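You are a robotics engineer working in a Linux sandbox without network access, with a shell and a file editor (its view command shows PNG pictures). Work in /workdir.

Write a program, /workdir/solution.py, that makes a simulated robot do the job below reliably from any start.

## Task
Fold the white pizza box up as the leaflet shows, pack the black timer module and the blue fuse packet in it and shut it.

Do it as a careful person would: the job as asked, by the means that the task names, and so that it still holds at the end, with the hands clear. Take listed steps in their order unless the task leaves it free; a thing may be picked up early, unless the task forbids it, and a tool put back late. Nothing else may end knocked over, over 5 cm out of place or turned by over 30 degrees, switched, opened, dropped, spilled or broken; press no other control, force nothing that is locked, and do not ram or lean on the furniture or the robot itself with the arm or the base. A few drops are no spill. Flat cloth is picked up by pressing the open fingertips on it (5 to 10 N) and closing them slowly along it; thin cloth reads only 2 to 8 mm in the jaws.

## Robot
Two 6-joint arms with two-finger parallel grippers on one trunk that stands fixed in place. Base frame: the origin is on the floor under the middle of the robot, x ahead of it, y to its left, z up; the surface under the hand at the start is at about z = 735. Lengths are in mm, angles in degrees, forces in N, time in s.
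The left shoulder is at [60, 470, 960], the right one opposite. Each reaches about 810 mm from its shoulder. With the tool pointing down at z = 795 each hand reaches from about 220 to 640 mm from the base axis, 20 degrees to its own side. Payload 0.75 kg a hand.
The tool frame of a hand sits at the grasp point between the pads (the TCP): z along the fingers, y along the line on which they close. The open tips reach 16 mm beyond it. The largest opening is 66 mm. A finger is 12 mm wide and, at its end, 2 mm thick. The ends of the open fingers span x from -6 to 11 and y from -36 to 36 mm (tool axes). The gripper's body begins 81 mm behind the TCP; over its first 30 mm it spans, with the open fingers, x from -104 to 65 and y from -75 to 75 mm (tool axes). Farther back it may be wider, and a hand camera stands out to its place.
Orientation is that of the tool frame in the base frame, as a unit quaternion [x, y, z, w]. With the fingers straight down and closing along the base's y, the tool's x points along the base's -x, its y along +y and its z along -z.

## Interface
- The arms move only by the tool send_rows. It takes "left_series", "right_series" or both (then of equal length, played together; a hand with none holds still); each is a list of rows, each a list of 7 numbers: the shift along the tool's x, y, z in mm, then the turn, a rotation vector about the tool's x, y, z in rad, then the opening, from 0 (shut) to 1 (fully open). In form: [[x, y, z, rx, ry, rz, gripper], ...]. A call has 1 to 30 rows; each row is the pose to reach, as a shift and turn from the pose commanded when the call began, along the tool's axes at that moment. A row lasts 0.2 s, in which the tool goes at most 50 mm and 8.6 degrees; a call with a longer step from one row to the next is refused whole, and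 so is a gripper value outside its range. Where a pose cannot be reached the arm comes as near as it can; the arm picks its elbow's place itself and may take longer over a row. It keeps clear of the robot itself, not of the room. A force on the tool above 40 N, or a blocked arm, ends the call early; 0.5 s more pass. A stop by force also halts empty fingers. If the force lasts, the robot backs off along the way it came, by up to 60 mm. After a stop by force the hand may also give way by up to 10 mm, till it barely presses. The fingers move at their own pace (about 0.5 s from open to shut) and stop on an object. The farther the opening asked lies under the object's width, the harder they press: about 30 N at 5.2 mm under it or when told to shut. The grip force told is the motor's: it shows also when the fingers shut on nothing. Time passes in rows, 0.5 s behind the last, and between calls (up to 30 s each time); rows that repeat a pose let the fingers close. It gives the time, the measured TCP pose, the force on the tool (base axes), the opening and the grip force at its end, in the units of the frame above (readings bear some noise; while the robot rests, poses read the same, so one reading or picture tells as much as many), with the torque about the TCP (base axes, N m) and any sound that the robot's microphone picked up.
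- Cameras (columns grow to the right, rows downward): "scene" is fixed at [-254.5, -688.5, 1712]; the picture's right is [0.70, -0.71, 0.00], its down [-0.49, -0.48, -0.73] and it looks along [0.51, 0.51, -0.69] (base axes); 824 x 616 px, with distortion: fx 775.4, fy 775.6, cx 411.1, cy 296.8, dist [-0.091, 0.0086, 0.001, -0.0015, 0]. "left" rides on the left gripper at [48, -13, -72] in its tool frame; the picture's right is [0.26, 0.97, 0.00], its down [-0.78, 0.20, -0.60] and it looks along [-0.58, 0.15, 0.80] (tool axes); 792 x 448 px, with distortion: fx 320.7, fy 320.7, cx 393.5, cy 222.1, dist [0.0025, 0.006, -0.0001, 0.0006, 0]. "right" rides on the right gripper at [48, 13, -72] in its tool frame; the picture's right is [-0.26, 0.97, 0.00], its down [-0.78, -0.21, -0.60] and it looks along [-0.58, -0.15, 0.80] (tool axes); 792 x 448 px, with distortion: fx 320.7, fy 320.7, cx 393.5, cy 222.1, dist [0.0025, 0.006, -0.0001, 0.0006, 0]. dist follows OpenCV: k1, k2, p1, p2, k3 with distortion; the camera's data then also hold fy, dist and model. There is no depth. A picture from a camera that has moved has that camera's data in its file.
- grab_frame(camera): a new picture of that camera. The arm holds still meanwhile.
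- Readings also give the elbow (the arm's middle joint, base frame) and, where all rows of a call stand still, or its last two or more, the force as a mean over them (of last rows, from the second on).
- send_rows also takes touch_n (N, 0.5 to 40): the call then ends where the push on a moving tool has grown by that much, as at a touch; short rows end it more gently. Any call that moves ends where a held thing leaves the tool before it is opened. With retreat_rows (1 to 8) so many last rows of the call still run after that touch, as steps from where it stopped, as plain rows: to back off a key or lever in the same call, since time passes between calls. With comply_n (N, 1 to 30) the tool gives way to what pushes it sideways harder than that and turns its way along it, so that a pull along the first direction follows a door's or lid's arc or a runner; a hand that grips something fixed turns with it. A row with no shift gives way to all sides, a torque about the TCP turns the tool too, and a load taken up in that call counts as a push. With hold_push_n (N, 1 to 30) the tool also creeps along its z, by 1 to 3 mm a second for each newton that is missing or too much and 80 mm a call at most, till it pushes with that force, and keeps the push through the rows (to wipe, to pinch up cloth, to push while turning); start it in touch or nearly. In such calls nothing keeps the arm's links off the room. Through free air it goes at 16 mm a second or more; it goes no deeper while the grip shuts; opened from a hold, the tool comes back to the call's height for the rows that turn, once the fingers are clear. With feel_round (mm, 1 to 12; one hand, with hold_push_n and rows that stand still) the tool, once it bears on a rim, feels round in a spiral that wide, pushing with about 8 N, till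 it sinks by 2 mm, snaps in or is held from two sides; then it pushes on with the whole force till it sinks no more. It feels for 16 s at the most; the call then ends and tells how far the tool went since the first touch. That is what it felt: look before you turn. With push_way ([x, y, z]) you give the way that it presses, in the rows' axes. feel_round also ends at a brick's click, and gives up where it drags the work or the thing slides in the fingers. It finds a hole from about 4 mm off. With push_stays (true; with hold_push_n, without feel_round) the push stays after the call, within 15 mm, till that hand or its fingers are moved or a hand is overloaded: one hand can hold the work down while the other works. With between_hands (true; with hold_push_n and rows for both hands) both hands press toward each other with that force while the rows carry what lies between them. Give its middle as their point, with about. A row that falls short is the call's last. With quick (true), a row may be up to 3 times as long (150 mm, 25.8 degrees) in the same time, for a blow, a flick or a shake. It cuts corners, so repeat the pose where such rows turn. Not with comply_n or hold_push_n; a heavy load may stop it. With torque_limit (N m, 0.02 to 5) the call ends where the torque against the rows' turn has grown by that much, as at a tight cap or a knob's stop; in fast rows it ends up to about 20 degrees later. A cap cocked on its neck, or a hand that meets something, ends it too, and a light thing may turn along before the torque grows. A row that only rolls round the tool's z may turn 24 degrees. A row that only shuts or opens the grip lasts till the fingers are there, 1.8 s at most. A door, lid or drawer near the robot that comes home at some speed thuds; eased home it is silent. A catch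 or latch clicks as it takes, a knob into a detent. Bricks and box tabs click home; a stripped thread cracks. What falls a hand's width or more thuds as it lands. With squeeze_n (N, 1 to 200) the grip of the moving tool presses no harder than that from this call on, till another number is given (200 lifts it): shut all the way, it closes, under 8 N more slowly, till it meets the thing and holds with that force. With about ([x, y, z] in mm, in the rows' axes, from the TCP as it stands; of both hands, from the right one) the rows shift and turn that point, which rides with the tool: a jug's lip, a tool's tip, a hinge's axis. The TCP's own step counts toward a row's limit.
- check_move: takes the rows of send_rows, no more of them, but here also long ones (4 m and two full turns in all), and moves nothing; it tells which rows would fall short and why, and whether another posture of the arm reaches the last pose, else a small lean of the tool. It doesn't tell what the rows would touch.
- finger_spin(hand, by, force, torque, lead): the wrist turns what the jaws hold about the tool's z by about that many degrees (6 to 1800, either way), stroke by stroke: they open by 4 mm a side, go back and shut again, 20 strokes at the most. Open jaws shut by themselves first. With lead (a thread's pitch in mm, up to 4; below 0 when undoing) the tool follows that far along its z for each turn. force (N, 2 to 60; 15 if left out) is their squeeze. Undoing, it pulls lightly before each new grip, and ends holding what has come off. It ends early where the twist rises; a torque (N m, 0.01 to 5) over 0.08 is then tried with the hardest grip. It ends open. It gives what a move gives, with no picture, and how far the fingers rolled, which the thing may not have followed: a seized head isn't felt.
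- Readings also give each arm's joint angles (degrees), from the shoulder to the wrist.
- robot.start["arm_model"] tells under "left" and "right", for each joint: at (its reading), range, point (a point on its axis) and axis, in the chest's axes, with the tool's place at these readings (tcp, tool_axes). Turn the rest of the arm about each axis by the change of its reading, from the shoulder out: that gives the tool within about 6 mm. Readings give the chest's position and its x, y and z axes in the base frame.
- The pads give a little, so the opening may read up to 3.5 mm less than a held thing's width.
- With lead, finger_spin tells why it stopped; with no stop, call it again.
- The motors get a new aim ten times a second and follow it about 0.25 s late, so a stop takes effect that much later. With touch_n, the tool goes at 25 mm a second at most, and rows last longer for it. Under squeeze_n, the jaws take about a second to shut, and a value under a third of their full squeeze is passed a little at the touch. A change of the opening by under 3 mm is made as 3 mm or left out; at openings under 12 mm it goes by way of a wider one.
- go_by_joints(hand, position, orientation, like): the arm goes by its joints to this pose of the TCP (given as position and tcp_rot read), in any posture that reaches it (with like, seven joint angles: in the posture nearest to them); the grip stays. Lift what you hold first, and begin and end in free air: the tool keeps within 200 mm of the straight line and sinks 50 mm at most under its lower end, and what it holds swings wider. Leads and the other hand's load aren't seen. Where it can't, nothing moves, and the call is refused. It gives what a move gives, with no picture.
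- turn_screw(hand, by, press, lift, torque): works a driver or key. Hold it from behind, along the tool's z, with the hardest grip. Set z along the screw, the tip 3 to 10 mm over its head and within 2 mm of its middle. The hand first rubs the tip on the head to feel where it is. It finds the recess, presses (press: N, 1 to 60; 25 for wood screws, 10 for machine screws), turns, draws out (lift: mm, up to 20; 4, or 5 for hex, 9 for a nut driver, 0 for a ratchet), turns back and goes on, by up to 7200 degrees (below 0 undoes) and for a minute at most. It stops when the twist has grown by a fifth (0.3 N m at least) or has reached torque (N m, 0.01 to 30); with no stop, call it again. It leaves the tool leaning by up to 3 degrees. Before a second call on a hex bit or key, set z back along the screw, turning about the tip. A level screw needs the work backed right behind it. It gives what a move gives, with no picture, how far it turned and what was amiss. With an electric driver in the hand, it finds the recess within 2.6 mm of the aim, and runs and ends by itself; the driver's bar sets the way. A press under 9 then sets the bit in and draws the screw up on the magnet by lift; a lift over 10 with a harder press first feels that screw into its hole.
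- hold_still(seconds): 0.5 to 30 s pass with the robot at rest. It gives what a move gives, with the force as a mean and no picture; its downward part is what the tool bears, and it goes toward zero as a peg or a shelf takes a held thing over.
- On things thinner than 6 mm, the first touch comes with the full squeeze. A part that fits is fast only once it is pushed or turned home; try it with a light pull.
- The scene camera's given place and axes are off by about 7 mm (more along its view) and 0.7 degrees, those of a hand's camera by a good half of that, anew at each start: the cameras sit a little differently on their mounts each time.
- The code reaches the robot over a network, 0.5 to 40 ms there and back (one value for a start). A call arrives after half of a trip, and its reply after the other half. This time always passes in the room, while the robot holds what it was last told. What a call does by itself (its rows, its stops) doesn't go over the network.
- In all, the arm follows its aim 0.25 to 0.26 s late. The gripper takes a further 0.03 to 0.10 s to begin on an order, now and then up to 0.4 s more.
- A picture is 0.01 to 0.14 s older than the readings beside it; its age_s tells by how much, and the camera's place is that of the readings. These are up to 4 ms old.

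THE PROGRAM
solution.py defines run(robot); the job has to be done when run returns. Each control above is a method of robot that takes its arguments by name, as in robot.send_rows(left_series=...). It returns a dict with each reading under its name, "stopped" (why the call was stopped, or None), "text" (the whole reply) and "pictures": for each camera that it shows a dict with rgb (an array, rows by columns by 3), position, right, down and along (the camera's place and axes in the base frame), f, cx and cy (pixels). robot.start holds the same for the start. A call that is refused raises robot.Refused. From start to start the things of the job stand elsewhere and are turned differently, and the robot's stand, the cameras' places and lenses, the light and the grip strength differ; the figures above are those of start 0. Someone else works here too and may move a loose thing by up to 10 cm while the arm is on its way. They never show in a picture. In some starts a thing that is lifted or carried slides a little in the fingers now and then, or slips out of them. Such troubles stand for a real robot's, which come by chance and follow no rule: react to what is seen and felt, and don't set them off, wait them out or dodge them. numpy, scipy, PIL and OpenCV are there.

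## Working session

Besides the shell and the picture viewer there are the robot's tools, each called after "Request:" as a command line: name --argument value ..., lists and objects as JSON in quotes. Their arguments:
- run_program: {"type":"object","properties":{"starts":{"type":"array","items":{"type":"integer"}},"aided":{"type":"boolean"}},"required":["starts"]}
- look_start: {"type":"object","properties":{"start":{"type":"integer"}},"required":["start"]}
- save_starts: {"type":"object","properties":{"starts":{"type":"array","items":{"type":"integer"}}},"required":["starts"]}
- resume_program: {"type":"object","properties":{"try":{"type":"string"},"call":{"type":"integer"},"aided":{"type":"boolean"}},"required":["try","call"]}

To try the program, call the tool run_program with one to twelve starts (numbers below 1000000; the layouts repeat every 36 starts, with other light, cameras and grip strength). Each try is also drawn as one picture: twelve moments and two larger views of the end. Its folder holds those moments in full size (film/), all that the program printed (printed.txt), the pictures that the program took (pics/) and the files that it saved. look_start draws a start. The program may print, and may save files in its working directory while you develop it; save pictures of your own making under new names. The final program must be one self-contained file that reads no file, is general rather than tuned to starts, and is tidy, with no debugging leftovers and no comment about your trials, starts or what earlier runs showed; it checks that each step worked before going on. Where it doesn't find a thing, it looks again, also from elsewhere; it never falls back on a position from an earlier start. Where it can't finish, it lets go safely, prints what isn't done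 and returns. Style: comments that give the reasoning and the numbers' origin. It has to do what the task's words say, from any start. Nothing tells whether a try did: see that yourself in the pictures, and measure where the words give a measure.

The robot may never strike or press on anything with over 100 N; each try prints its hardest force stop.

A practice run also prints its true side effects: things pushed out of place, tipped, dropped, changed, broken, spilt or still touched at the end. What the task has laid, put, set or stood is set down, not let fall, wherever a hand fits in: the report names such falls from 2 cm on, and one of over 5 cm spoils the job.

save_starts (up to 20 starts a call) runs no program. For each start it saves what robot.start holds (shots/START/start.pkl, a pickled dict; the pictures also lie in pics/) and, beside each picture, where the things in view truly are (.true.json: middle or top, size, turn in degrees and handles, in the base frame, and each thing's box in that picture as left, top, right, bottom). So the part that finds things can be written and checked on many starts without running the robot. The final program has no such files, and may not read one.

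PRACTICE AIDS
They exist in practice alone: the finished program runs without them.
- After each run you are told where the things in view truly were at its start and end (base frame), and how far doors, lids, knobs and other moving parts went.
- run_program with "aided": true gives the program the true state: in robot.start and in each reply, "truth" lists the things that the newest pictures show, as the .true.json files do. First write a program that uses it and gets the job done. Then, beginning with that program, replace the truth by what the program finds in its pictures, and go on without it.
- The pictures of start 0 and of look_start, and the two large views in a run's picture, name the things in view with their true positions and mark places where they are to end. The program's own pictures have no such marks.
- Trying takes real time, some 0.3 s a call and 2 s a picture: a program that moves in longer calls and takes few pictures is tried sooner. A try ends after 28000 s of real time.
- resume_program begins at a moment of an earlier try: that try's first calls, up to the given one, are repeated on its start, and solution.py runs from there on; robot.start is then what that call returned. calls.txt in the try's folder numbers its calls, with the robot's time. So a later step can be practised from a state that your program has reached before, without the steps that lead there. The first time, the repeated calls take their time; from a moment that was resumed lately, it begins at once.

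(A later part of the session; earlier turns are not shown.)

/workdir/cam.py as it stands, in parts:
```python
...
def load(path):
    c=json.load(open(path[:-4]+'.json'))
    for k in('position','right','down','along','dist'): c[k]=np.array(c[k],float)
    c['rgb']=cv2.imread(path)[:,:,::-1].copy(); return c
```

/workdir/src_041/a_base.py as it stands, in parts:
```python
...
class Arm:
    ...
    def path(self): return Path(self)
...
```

```bash
cd /workdir; cat tmp/t80.py; ls runs/059_start149/pics | sed -n 1,20p; cat mont.py; sed -n 295,420p runs/059_start149/calls.txt | cut -c1-170
```

```text
import sys,glob,json,cv2,numpy as np
# last look before the lid was closed, and the last look of all, for each try of a run
def crop(p,c):
    j=json.load(open(p[:-3]+'json'));im=cv2.imread(p);d=np.array(c)-j['position'];z=d@j['along']
    x,y=j['f']*(d@j['right'])/z+j['cx'],j['f']*(d@j['down'])/z+j['cy'];k=200/(j['f']*290/z)
    return cv2.warpAffine(im,np.array([[k,0,100-k*x],[0,k,100-k*y]]),(200,200))
C=eval(sys.argv[2]);rows=[]
for s,c in C.items():
    P=sorted(glob.glob(f'runs/{sys.argv[1]}_start{s}/pics/*.png'),key=lambda p:int(p.split('/')[-1].split('_')[0]))
    r=np.hstack([crop(P[i],[*c,760]) for i in(-8,-7,-2,-1)]);cv2.putText(r,str(s),(4,18),0,.6,(0,0,255),2);rows.append(r)
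if len(rows)%2: rows.append(rows[0]*0)
cv2.imwrite('tmp/o.png',np.vstack([np.hstack(rows[i:i+2]) for i in range(0,len(rows),2)]))
000_left.json
000_left.png
000_right.json
000_right.png
000_scene.json
000_scene.png
004_scene.json
004_scene.png
007_left.json
007_left.png
009_left.json
009_left.png
012_left.json
012_left.png
014_left.json
014_left.png
017_left.json
017_left.png
021_left.json
021_left.png
import sys
from PIL import Image,ImageDraw
# usage: mont.py out cols scale files...
out=sys.argv[1]; cols=int(sys.argv[2]); sc=float(sys.argv[3]); fs=sys.argv[4:]
ims=[Image.open(f).convert('RGB') for f in fs]
ims=[i.resize((int(i.width*sc),int(i.height*sc)),Image.LANCZOS) for i in ims]
w=max(i.width for i in ims);h=max(i.height for i in ims)
rows=(len(ims)+cols-1)//cols
W=Image.new('RGB',(cols*w,rows*h))
for k,(i,f) in enumerate(zip(ims,fs)):
    ImageDraw.Draw(i).text((4,4),f.split('/')[-1],fill=(255,0,0))
    W.paste(i,((k%cols)*w,(k//cols)*h))
W.save(out)
295 658.6 s send_rows
296 661.0 s send_rows
297 664.2 s send_rows
298 666.0 s send_rows
299 672.2 s send_rows
300 672.2 s grab_frame
301 672.3 s grab_frame
302 678.8 s send_rows
303 678.8 s grab_frame
304 680.6 s send_rows
305 680.6 s grab_frame
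306 682.0 s send_rows
307 682.7 s send_rows
308 683.5 s send_rows
309 686.7 s send_rows
310 689.5 s send_rows
311 693.0 s hold_still
312 694.5 s send_rows
313 696.1 s send_rows
314 698.8 s send_rows
315 705.4 s send_rows
316 705.5 s grab_frame
317 705.5 s grab_frame
318 712.8 s send_rows
319 717.7 s send_rows
320 717.7 s grab_frame
321 719.5 s send_rows
322 719.5 s grab_frame
323 720.5 s send_rows
324 721.3 s send_rows
325 722.0 s send_rows
326 722.7 s send_rows
327 726.3 s send_rows
328 736.8 s hold_still
329 739.7 s send_rows
330 746.4 s send_rows
331 750.6 s send_rows
332 750.6 s grab_frame
333 750.6 s grab_frame
334 757.2 s send_rows
335 757.2 s grab_frame
336 759.0 s send_rows
337 759.0 s grab_frame
338 760.4 s send_rows
339 761.1 s send_rows
340 761.9 s send_rows
341 762.6 s send_rows
342 765.2 s send_rows
343 767.9 s send_rows
344 771.4 s hold_still
345 773.0 s send_rows
346 774.5 s send_rows
347 777.1 s send_rows
348 782.5 s send_rows
349 782.5 s grab_frame
350 782.6 s grab_frame
351 790.8 s send_rows
352 790.8 s grab_frame
353 792.2 s send_rows
354 794.8 s send_rows
355 798.0 s send_rows
356 799.7 s send_rows
357 806.4 s send_rows
358 807.9 s send_rows
359 807.9 s grab_frame
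360 808.0 s grab_frame
361 814.8 s send_rows
362 814.9 s grab_frame
363 816.6 s send_rows
364 816.6 s grab_frame
365 818.0 s send_rows
366 818.8 s send_rows
367 819.5 s send_rows
368 820.2 s send_rows
369 822.8 s send_rows
370 825.6 s send_rows
371 829.2 s hold_still
372 831.2 s send_rows
373 832.8 s send_rows
374 835.3 s send_rows
375 841.1 s send_rows
376 841.1 s grab_frame
377 841.2 s grab_frame
378 847.0 s send_rows
379 847.0 s grab_frame
380 848.8 s send_rows
381 848.8 s grab_frame
382 849.8 s send_rows
383 850.5 s send_rows
384 851.3 s send_rows
385 856.6 s send_rows
386 867.2 s hold_still
387 870.7 s send_rows
388 874.4 s send_rows
389 874.4 s grab_frame
390 874.4 s grab_frame
391 885.6 s send_rows
392 885.7 s grab_frame
393 887.0 s send_rows
394 887.8 s send_rows
395 890.4 s send_rows
396 894.4 s send_rows
397 896.1 s send_rows
398 902.8 s send_rows
399 904.3 s send_rows
400 904.3 s grab_frame
401 904.4 s grab_frame
402 908.2 s send_rows
403 908.3 s grab_frame
404 910.0 s send_rows
405 910.1 s grab_frame
406 911.0 s send_rows
407 911.8 s send_rows
408 917.1 s send_rows
409 927.7 s hold_still
410 931.0 s send_rows
411 937.6 s send_rows
412 940.2 s send_rows
413 940.2 s grab_frame
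414 940.3 s grab_frame
415 953.4 s send_rows
416 958.7 s send_rows
417 958.7 s grab_frame
418 960.1 s send_rows
419 960.8 s send_rows
420 963.5 s send_rows
```

```bash
cd /workdir; cat > tmp/t81.py <<'E'
import sys,json,cv2,numpy as np,os
# t81.py RUN_startN x,y  n1 n2 ... : crops around the box of the look pairs (n = second picture's number)
def crop(p,c,S=330,span=400):
    j=json.load(open(p[:-3]+'json'));im=cv2.imread(p);d=np.array(c)-j['position'];z=d@j['along']
    x,y=j['f']*(d@j['right'])/z+j['cx'],j['f']*(d@j['down'])/z+j['cy'];k=S/(j['f']*span/z)
    r=cv2.warpAffine(im,np.array([[k,0,S/2-k*x],[0,k,S/2-k*y]]),(S,S));cv2.putText(r,os.path.basename(p),(4,18),0,.5,(0,0,255),1);return r
d='runs/'+sys.argv[1]+'/pics/';c=[*eval(sys.argv[2]),760]
T=[]
for n in sys.argv[3:]:
    for m in (int(n)-1,int(n)):
        for cam in('left','right','scene'):
            p=f'{d}{m:03d}_{cam}.png'
            if os.path.exists(p): T.append(crop(p,c))
while len(T)%4: T.append(T[0]*0)
cv2.imwrite('tmp/o.png',np.vstack([np.hstack(T[i:i+4]) for i in range(0,len(T),4)]))
E
python3 tmp/t81.py 059_start149 "(400,0)" 362 379 396 425 438 464 490 499 && echo ok
```

```text
ok
```

View /workdir/tmp/o.png

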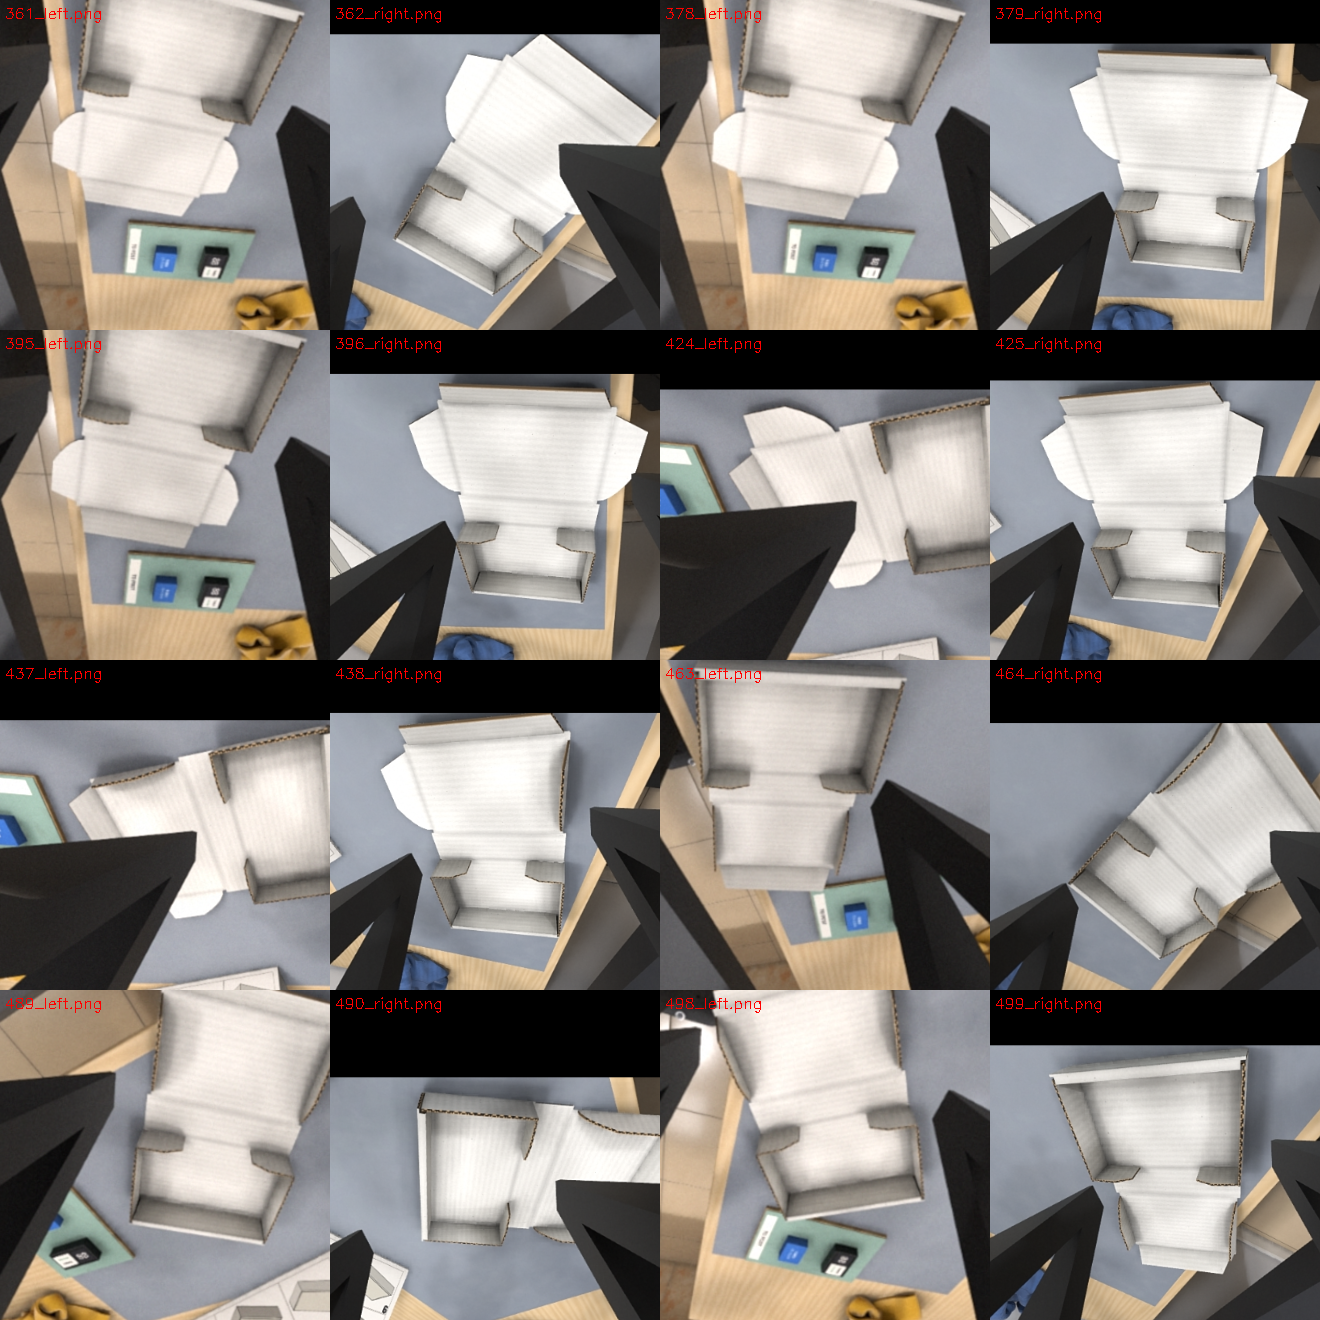

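```bash
cd /workdir; python3 tmp/t81.py 059_start149 "(380,20)" 450 476 499 516 529 544 560 576 && echo ok; sed -n 412,490p runs/059_start149/calls.txt | awk '{printf "%s:%s:%s ", $1,$2,substr($4,1,4)}'
```

```text
ok
412:940.2:send 413:940.2:grab 414:940.3:grab 415:953.4:send 416:958.7:send 417:958.7:grab 418:960.1:send 419:960.8:send 420:963.5:send 421:969.1:send 422:970.8:send 423:977.5:send 424:979.1:send 425:979.1:grab 426:979.1:grab 427:986.1:send 428:988.6:send 429:988.7:grab 430:990.0:send 431:990.8:send 432:991.5:send 433:992.2:send 434:994.7:send 435:1001.1:send 436:1002.8:send 437:1007.4:send 438:1007.5:grab 439:1007.5:grab 440:1011.6:send 441:1011.7:grab 442:1013.1:send 443:1015.7:send 444:1019.5:send 445:1021.6:send 446:1026.8:send 447:1026.9:grab 448:1026.9:grab 449:1034.1:send 450:1037.7:send 451:1037.7:grab 452:1039.5:send 453:1039.5:grab 454:1040.7:send 455:1041.4:send 456:1042.2:send 457:1042.9:send 458:1049.3:send 459:1057.8:hold 460:1061.6:send 461:1068.2:send 462:1072.0:send 463:1072.0:grab 464:1072.0:grab 465:1084.4:send 466:1084.5:grab 467:1085.8:send 468:1086.6:send 469:1087.3:send 470:1088.0:send 471:1090.5:send 472:1094.9:send 473:1096.6:send 474:1102.8:send 475:1102.8:grab 476:1102.9:grab 477:1109.2:send 478:1109.2:grab 479:1110.9:send 480:1111.0:grab 481:1112.2:send 482:1112.9:send 483:1113.6:send 484:1114.4:send 485:1120.7:send 486:1129.2:hold 487:1133.0:send 488:1139.7:send 489:1143.8:send 490:1143.8:grab 
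```

View /workdir/tmp/o.png

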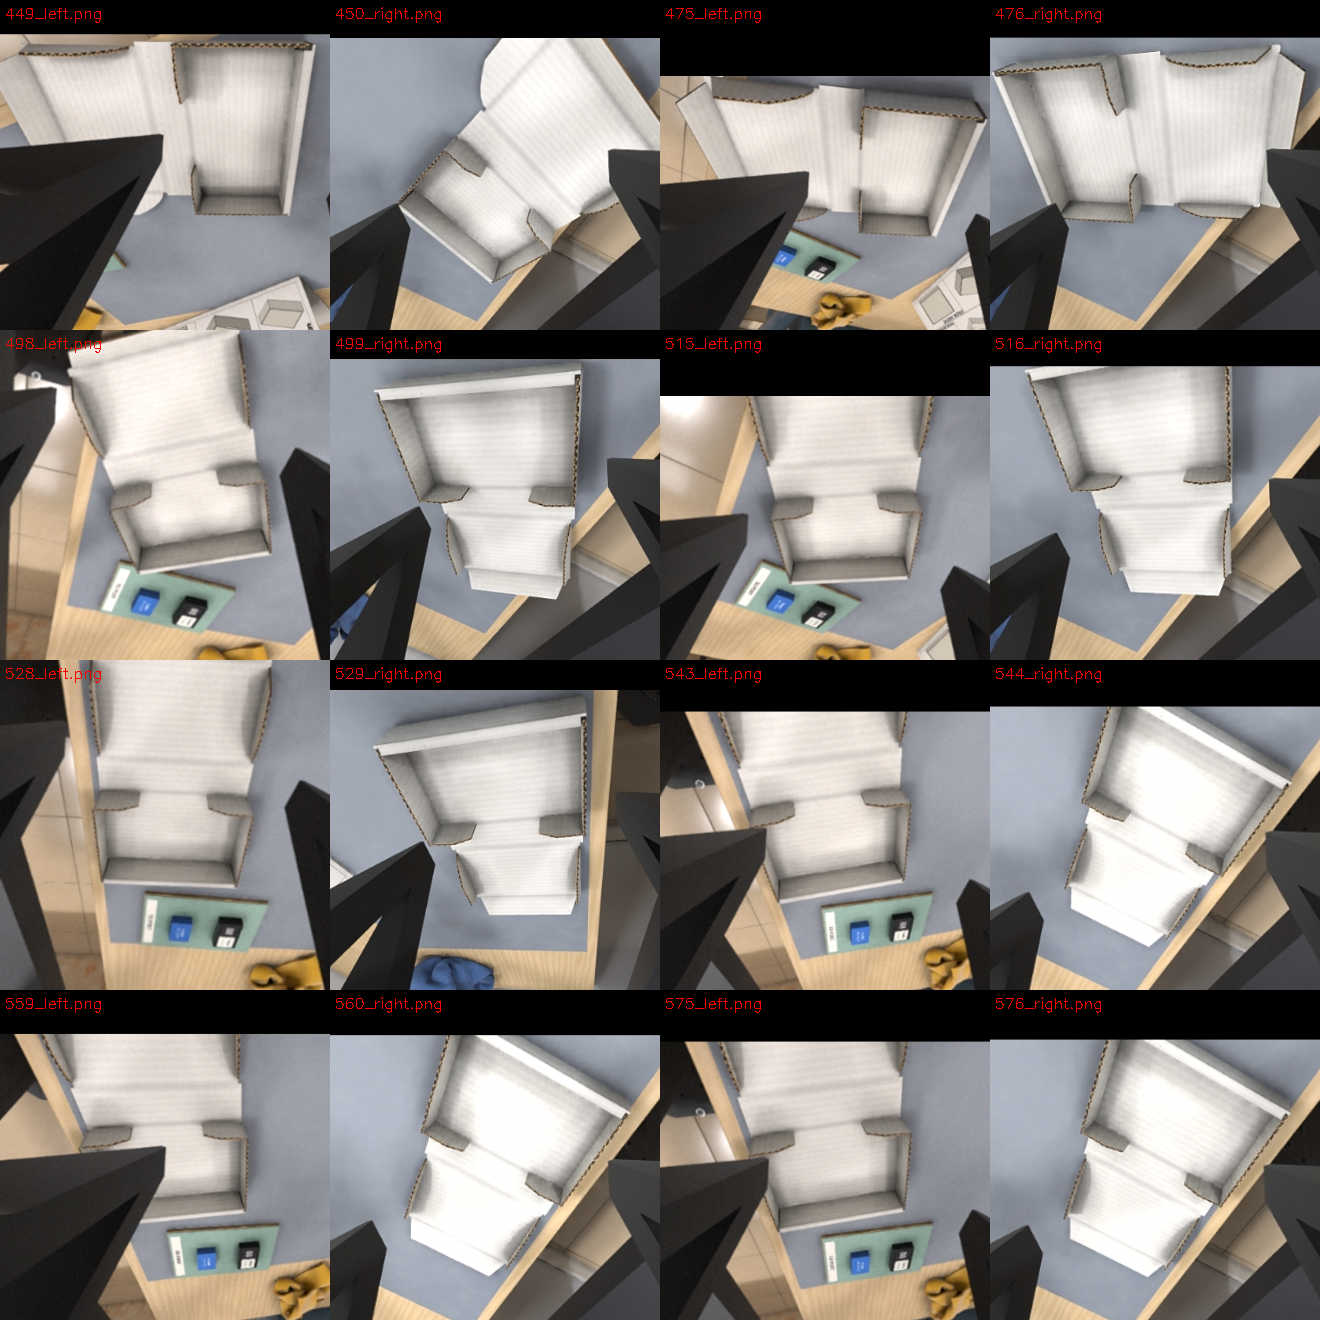

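```bash
cd /workdir; cat mk.sh; cat src/z_debug.py; cat sum.py; cat res.py
```

```text
#!/bin/bash
cd /workdir; cat src/[a-y]_*.py src/z_debug.py ${1:-exp.py} > solution.py; python3 -m py_compile solution.py

# ---------------- practice-only helpers
import builtins,traceback,pickle
np.set_printoptions(precision=1,suppress=True,linewidth=200)
_LOG=[];_REC=[];_N=[0];TRUTH={}
def print(*a): _LOG.append(' '.join(str(x) for x in a))
class _Spy:
    def __init__(s,r): s._r=r;s.start=r.start;s.Refused=r.Refused;_tr(r.start)
    def __getattr__(s,k):
        f=getattr(s._r,k)
        def g(**kw):
            _N[0]+=1
            r=f(**kw);_tr(r)
            if r.get('stopped'): print('  [stopped]',_N[0],r['stopped'][:140])
            for a,b in r.items():
                if 'reach' in a or 'sound' in a or not a.startswith(('left','right','time','chest','taken','stop','text','pictures','truth','hardest','the ')): print('  [key]',_N[0],a[:12],str(b)[:130])
            for l in r['text'].split('\n'):
                if not l.startswith(('left','right','time','chest','taken','stop','hardest','heard')): print('  [txt]',_N[0],l[:140])
            _REC.append((k,kw,{a:b for a,b in r.items() if a not in('pictures','text')}))
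            return r
        return g
def _tr(r):
    for e in r.get('truth') or []: TRUTH[e['name'].replace('white pizza box ','')]=dict(e,n=_N[0])
TN={'white pizza box':('base',0,0),'front wall':('front',0,-83.2),'wall top':('top',0,-108.2),'inner wall':('inner',0,-132.5),'back wall':('back',0,83.3),'lid':('lid',0,161.3),'lid flap':('flap',0,234.9)}
for w,s,t in(('left',-1,'-'),('right',1,'+')):
    TN.update({w+' side':('side'+t,s*113.2,0),w+' front ear':('front ear'+t,s*113,-85.3),w+' back ear':('back ear'+t,s*113,82.6),w+' lid wing':('wing'+t,s*102.7,164)})
def true_box():
    last=max(e['n'] for e in TRUTH.values());b=TRUTH['white pizza box']
    box=Box((*b['centre'][:2],b['yaw']),{TN[n][0]:e['now'] for n,e in TRUTH.items() if n in TN and 'now' in e})
    use=[n for n,e in TRUTH.items() if n in TN and e['n']>=last-1]
    def res(x):
        R,t=box.but(place=x).frames();return np.concatenate([(t[NAMES.index(TN[n][0])]+R[NAMES.index(TN[n][0])]@[*TN[n][1:],0]-TRUTH[n]['centre'])[:2] for n in use]+[(x-box.place)*.05])
    return box.but(place=least_squares(res,box.place,loss='soft_l1').x)
def short(n): return (''.join(w[0] for w in n.split()) if ' ' in n else n[:2])+(n[-1] if n[-1] in '+-' else '')
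def angles(b=None):
    b=b or true_box();return f'#{_N[0]} '+' '.join(f"{short(n)}={a:.0f}" for n,a in b.angle.items() if abs(a)>=1.5)+f" |{b.place}"

import time,base64,zlib
STATE=dict(marks={},gauge=None);RESUME=None;OVERRIDE=False;_T0=time.time()
def mine():
    t=true_box();a,b=STATE['gauge'];return t.but(place=[*(b.origin+b.R@a.R.T@(t.origin-a.origin))[:2],wrap(t.place[2]+b.place[2]-a.place[2])])
def off(box,t):
    last=max(e['n'] for e in TRUTH.values());fresh={TN[n][0] for n,e in TRUTH.items() if n in TN and e['n']>=last-1}
    d=difference(box.place,t.place);da={n:box.angle[n]-t.angle[n] for n in NAMES if n in fresh}
    return d,da,f'off {d} '+' '.join(f'{short(n)}{a:+.0f}' for n,a in da.items() if abs(a)>2.5)
_track=track
def track(views,box,result,*a):
    n=_N[0]-len(views);STATE['marks'][n]=(box.place,box.angle,dict(result),STATE.get('stage',0));t0=time.process_time()
    b=_track(views,box,result,*a)
    if not TRUTH: print('  look',n,angles(b) if b else None);return b
    t=mine();STATE.setdefault('truth',{})[n]=(t.place,t.angle)
    if b:
        d,da,text=off(b,t);c,e=agreement(views,b);bad=norm(d*SLIDE_MM)>6 or max(abs(a) for n,a in da.items() if n not in('top','inner'))>7
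        print('  look',n,angles(t).split(' ',1)[1],text,f'{c.sum():.0f}/{e.sum()} {time.process_time()-t0:.1f}s','BAD'*int(bad))
    else: print('  look',n,angles(t),'LOST')
    return t if OVERRIDE and (not b or bad) else b
_glance=Eyes.glance
def glance(self,arm,*a,**k):
    before=self.box;view=self.view;vs=[]
    self.view=lambda c:(vs.append(view(c)),vs[0])[1]
    try: _glance(self,arm,*a,**k)
    finally:
        del self.view;c,e=agreement(vs,self.box);STATE.setdefault('glances',{})[_N[0]]=(before.place,before.angle,a)
        print('    glance',_N[0],arm.hand,f'{c.sum():.0f}/{e.sum()}',difference(self.box.place,before.place),off(self.box,mine())[2] if TRUTH else '')
Eyes.glance=glance
def main(robot):
    if RESUME: _N[0]=RESUME[0]
    J=Job(robot);E=J.eyes;first=0
    if RESUME:
        STATE.update(pickle.loads(zlib.decompress(base64.b64decode(RESUME[1]))));E.room=Room.__new__(Room);E.room.__dict__.update(STATE['room'])
        if STATE.get('g'): STATE['gauge']=[Box(p) for p in STATE['g']]
        for a,c in zip(J.bot.arms,STATE['cal']): a.cal=c;a.forget()
        J.bot.restate();place,angle,result,first=STATE['marks'][RESUME[0]];E.box=Box(place,angle);STATE['stage']=first
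    else:
        E.calibrate();STATE.update(cal=[a.cal for a in J.bot.arms],room=E.room.__dict__,place=E.box.place);result={}
        if TRUTH: STATE['gauge']=true_box(),E.box;STATE['g']=[b.place for b in STATE['gauge']]
    J.look(result);stages=leaflet(Box(STATE['place']))
    for i in range(first,min(len(stages),LAST+1)):
        STATE['stage']=i;J.finish(stages[i],sum(stages[i+1:],[]));print(f"-- stage {i} done, robot {J.bot.reply['time_s']:.0f} s, real {time.time()-_T0:.0f} s")
    J.bot.hold(10);J.look()
    if LAST>8: J.finish(stages[-1],[]);print('-- all done')
LAST=99
class Enough(Exception): pass
def fine(cls,rows=3,stop=True):
    old=cls.run;eng=cls.engage
    def engage(self,*a): eng(self,*a);Bot.ROWS=rows
    def run(self):
        try: old(self)
        except Trouble as t:
            print('trouble',t)
            if not stop: raise
        finally: Bot.ROWS=30
        if stop: raise Enough
    cls.run=run;cls.engage=engage
def run(robot):
    try: main(_Spy(robot))
    except Exception: print(traceback.format_exc()[-900:]);builtins.print(traceback.format_exc()[-200:])
    open('log.txt','w').write('\n'.join(_LOG).replace('np.float64','')+'\n');pickle.dump(_REC,open('rec.pkl','wb'));STATE['gauge']=None;pickle.dump(STATE,open('state.pkl','wb'))
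_settle=Arm.settle
def settle(self):
    _settle(self)
    if self.short()>3 or norm(self.read('ft_force'))>12: print('    short',_N[0],round(self.short(),1),self.read('ft_force'))
Arm.settle=settle
def _wrap(cls,name,before=None,after=None):
    old=getattr(cls,name)
    def new(self,*a,**k):
        if before: before(self,*a)
        r=old(self,*a,**k)
        if after: after(self,r,*a)
        return r
    setattr(cls,name,new)
_wrap(Step,'perform',lambda s,e,*plan:print('STEP',s,round(s._score),list(plan)))
_wrap(Step,'plan',after=lambda s,r,*a:setattr(s,'_score',r[0]))
for _c in(Slide,Draw): _wrap(_c,'perform',lambda m,e:print('slide',m.move,round(m.score),m.ways,m.hand))
_wrap(Good,'match',after=lambda g,r,*a:setattr(g,'_best',max(r[0],getattr(g,'_best',0))))
_wrap(Good,'find',lambda g,*a:setattr(g,'_best',0),lambda g,r,*a:print('    find',_N[0],g.name,r,round(g._best,2),g.foot,g.yaw))
_wrap(Eyes,'fit_arms',after=lambda e,r,shots:len(shots)>10 and print('misfit',np.round(r,1),e.box.place))
_wrap(Shut,'steer',after=lambda s,r,*a:print('    steer',round(r,1),*(x@s.box.R[:,1:] for x in s.extra.values())))
_bp=best_place
def best_place(*a):
    r=_bp(*a);print('goal',PLACES[r[0]],round(r[1]));return r
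def attempt(self,action,*a):
    try: action(*a);return True
    except Exception as t:
        print('Trying again:',t if isinstance(t,Trouble) else 'BUG '+traceback.format_exc()[-600:]);self.let_go();return False
Job.attempt=attempt
def print(*a):
    if a[0]!='Next:': _LOG.append(' '.join(str(x) for x in a))
_wrap(Good,'unmoved',lambda g,*a:setattr(g,'_best',0),lambda g,r,*a:print('    near',_N[0],g.name,r,round(g._best,2)))
#!/usr/bin/env python3
"""sum.py RUN [starts]: one paragraph per try."""
import sys,glob,re
SH={'side':'si','front ear':'fe','back ear':'be','wing':'wi','flap':'fl','front':'fr','back':'ba','lid':'li'}
for d in sorted(glob.glob(f'/workdir/runs/{sys.argv[1]}_*')):
    if sys.argv[2:] and d.split('start')[-1] not in sys.argv[2:]: continue
    out=[];cur=None;last=None
    try: L=open(d+'/log.txt').read().split('\n')
    except OSError: print(d,'no log');continue
    for l in L:
        if m:=re.match(r"STEP (\w+) (.*?) (-?\d+) \['(.)",l): cur=('step',m[1],m[2],m[3],m[4])
        elif m:=re.match(r'slide \[(.*?)\] (-?\d+) (.*)',l): cur=('move',[float(x) for x in m[1].split()],m[2],'S' if m[3].count('(')>3 else 'D')
        elif l.startswith('Trying'): out.append('!!'+re.sub(r'\(the readings.*|stopped in |the force on the tool passed its limit at |; the commanded.*','',l[14:])[:75]+'!!')
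        elif 'heard' in l: out.append('<'+l.split('heard')[1].strip()+'>')
        elif l.startswith('    find') and ' False ' in l: out.append('nofind')
        elif l.startswith('  look') and '|' in l:
            A=dict(re.findall(r'(\S+)=(-?\d+)',l));p=[float(x) for x in l.split('|[')[1].split(']')[0].split()];n=l.split()[1]
            d3=[p[0]-last[0],p[1]-last[1],(p[2]-last[2]+180)%360-180] if last else [0,0,0];P='%.0f,%.0f,%.0f'%tuple(p)
            if cur is None: out.append(f'@{P}')
            elif cur[0]=='move':
                e=[a-b for a,b in zip(d3,cur[1])];err=(e[0]**2+e[1]**2+(2.5*e[2])**2)**.5
                out.append(f'{cur[3]}>{P}'+(f'(miss {err:.0f}/{(cur[1][0]**2+cur[1][1]**2+(2.5*cur[1][2])**2)**.5:.0f})' if err>9 else ''))
            else:
                k=SH.get(cur[2].rstrip('+-'),'')+(cur[2][-1] if cur[2][-1] in '+-' else '');v=A.get(k,'0') if k else ''
                if cur[1]=='roll': v='/'.join(A.get(x,'0') for x in('fr','to','in'))
                if cur[1] in('raise','shut'): v='/'.join(A.get(x,'0') for x in('ba','li','fl','wi-','wi+'))
                if cur[1]=='tip' and k=='fr' or cur[1]=='fold' and k=='si+': v+='(s%s,%s)'%(A.get('si-',0),A.get('si+',0))
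                mv=(d3[0]**2+d3[1]**2+(2.5*d3[2])**2)**.5
                out.append(f"{cur[1][:4] if cur[1]!='ear' else ''}{k}[{cur[3]}{cur[4]}]={v}"+(f'(moved {mv:.0f})' if mv>12 else '')+(f'#{n}' if cur[1] in('roll','raise','pack','shut') else ''))
            if 'BAD' in l or 'LOST' in l: out.append(f'{{#{n} '+re.sub(r' +',' ',l.split(' off ')[-1] if ' off ' in l else 'LOST')+'}')
            cur=None;last=p
        elif re.match(r'\S*(Trouble|Error|Enough)',l): out.append('END '+l[:100])
        elif l.startswith('-- stage'): T=l[3:]
    print('==',d.split('_')[-1],' '.join(out),'|',locals().get('T',''))
#!/usr/bin/env python3
"""res.py RUN CALL [extra python]: build solution.py to resume RUN at a look."""
import sys,glob,pickle,zlib,base64,os
d=glob.glob(f'/workdir/runs/{sys.argv[1]}*')[0];s=pickle.load(open(d+'/state.pkl','rb'));n=int(sys.argv[2]);assert n in s['marks'],sorted(s['marks'])
s['marks']={n:s['marks'][n]};s.pop('truth',0);s.pop('glances',0)
open('/workdir/tmp/res.py','w').write(f"RESUME=({n},'{base64.b64encode(zlib.compress(pickle.dumps(s))).decode()}')\n"+'\n'.join(sys.argv[3:])+'\n')
os.system('/workdir/mk.sh tmp/res.py');print(os.path.basename(d))
```

```bash
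cd /workdir; python3 tmp/t81.py 059_start152 "(399,-20)" 534 563 574 605 629 639 654 684 && echo ok; sed -n 508,600p runs/059_start152/calls.txt | awk '{printf "%s:%s:%s ", $1,$2,substr($4,1,4)}'
```

```text
ok
508:1179.7:send 509:1179.7:grab 510:1179.8:grab 511:1184.5:send 512:1184.5:grab 513:1185.9:send 514:1186.6:send 515:1187.3:send 516:1189.4:send 517:1194.5:send 518:1196.3:send 519:1202.5:send 520:1202.5:grab 521:1202.5:grab 522:1208.8:send 523:1213.6:send 524:1213.6:grab 525:1218.4:send 526:1218.5:grab 527:1220.2:send 528:1220.9:send 529:1221.6:send 530:1222.3:send 531:1222.3:grab 532:1223.5:send 533:1224.2:send 534:1225.0:send 535:1225.7:send 536:1228.8:send 537:1233.3:send 538:1233.3:grab 539:1234.9:send 540:1235.6:send 541:1236.3:send 542:1237.4:send 543:1238.1:send 544:1238.8:send 545:1239.5:send 546:1241.9:send 547:1245.2:send 548:1245.2:grab 549:1252.1:send 550:1252.1:grab 551:1252.1:grab 552:1258.5:send 553:1258.5:grab 554:1260.3:send 555:1260.3:grab 556:1261.7:send 557:1268.2:send 558:1270.1:send 559:1272.8:send 560:1273.7:send 561:1274.7:send 562:1275.7:send 563:1276.6:send 564:1277.5:send 565:1278.4:send 566:1279.3:send 567:1280.2:send 568:1281.2:send 569:1282.2:send 570:1284.6:send 571:1291.2:send 572:1292.9:send 573:1292.9:grab 574:1292.9:grab 575:1328.0:send 576:1328.0:grab 577:1328.1:grab 578:1360.8:send 579:1360.8:grab 580:1360.8:grab 581:1393.9:send 582:1394.0:grab 583:1394.0:grab 584:1430.5:send 585:1435.2:send 586:1435.2:grab 587:1436.6:send 588:1437.5:send 589:1438.2:send 590:1438.9:send 591:1441.7:send 592:1447.2:send 593:1449.0:send 594:1455.6:send 595:1461.3:send 596:1461.3:grab 597:1461.3:grab 598:1469.5:send 599:1471.0:send 600:1471.0:grab 
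```

View /workdir/tmp/o.png

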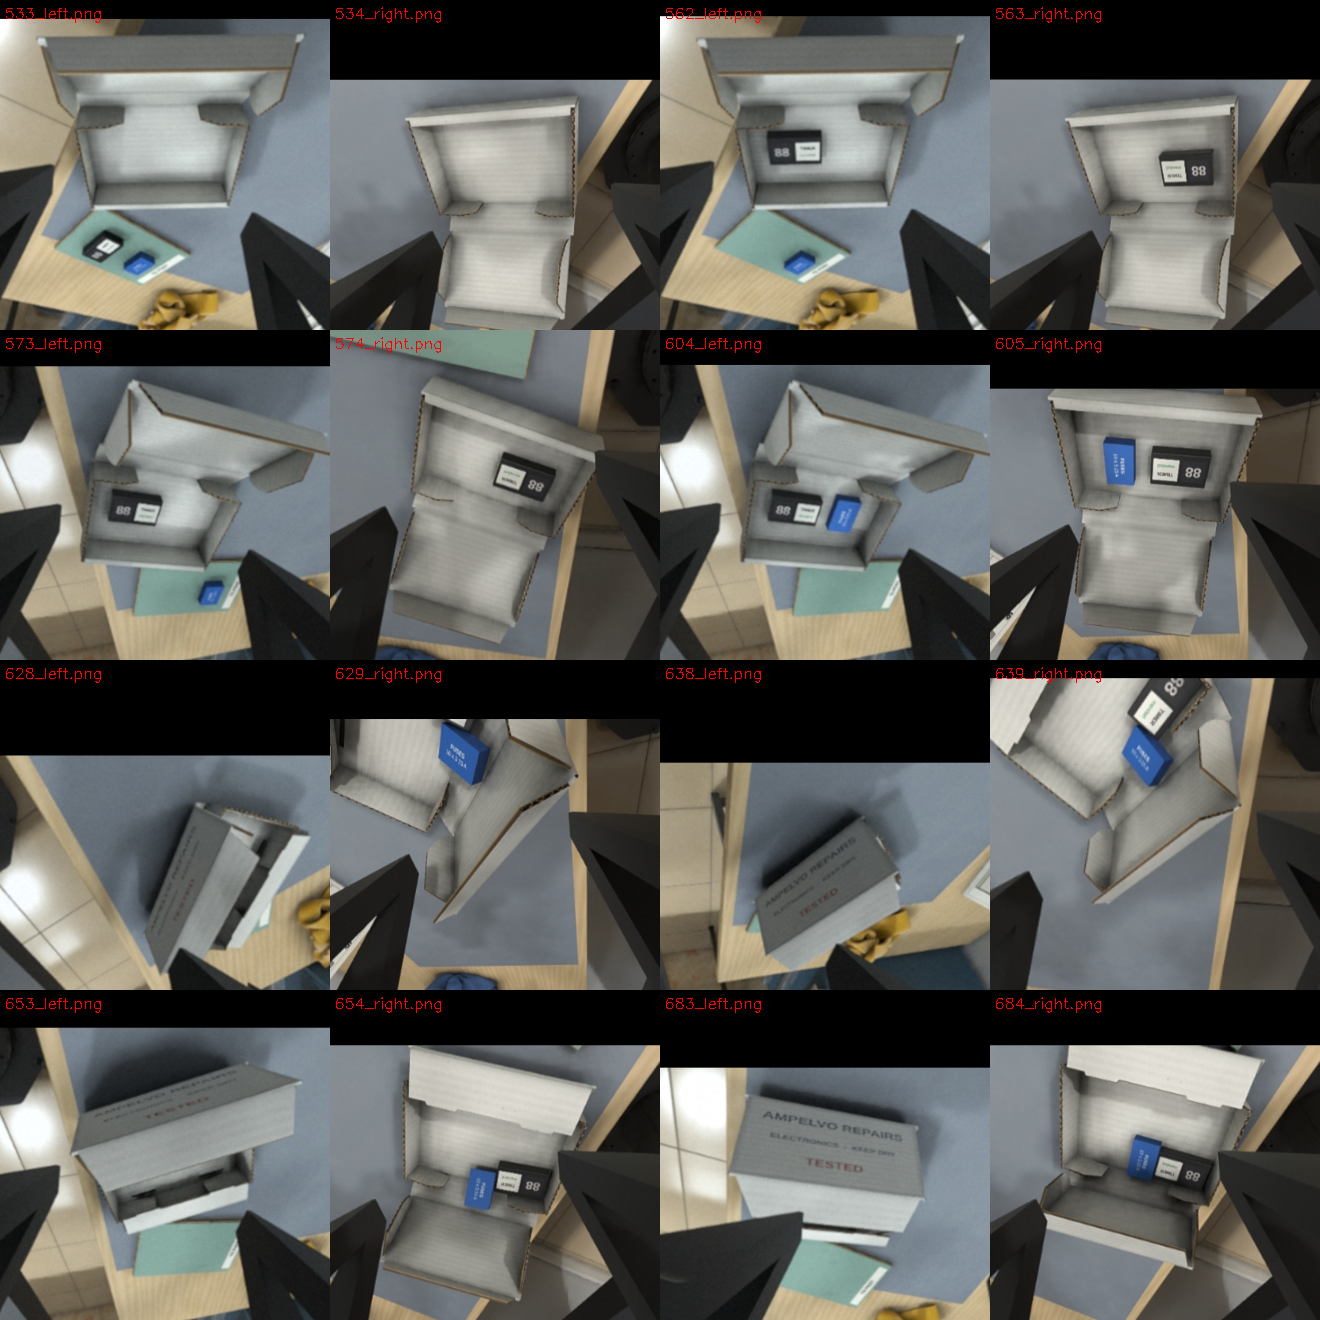

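```bash
cd /workdir; cat exp.py; ./mk.sh
```

```text
(no output)
```

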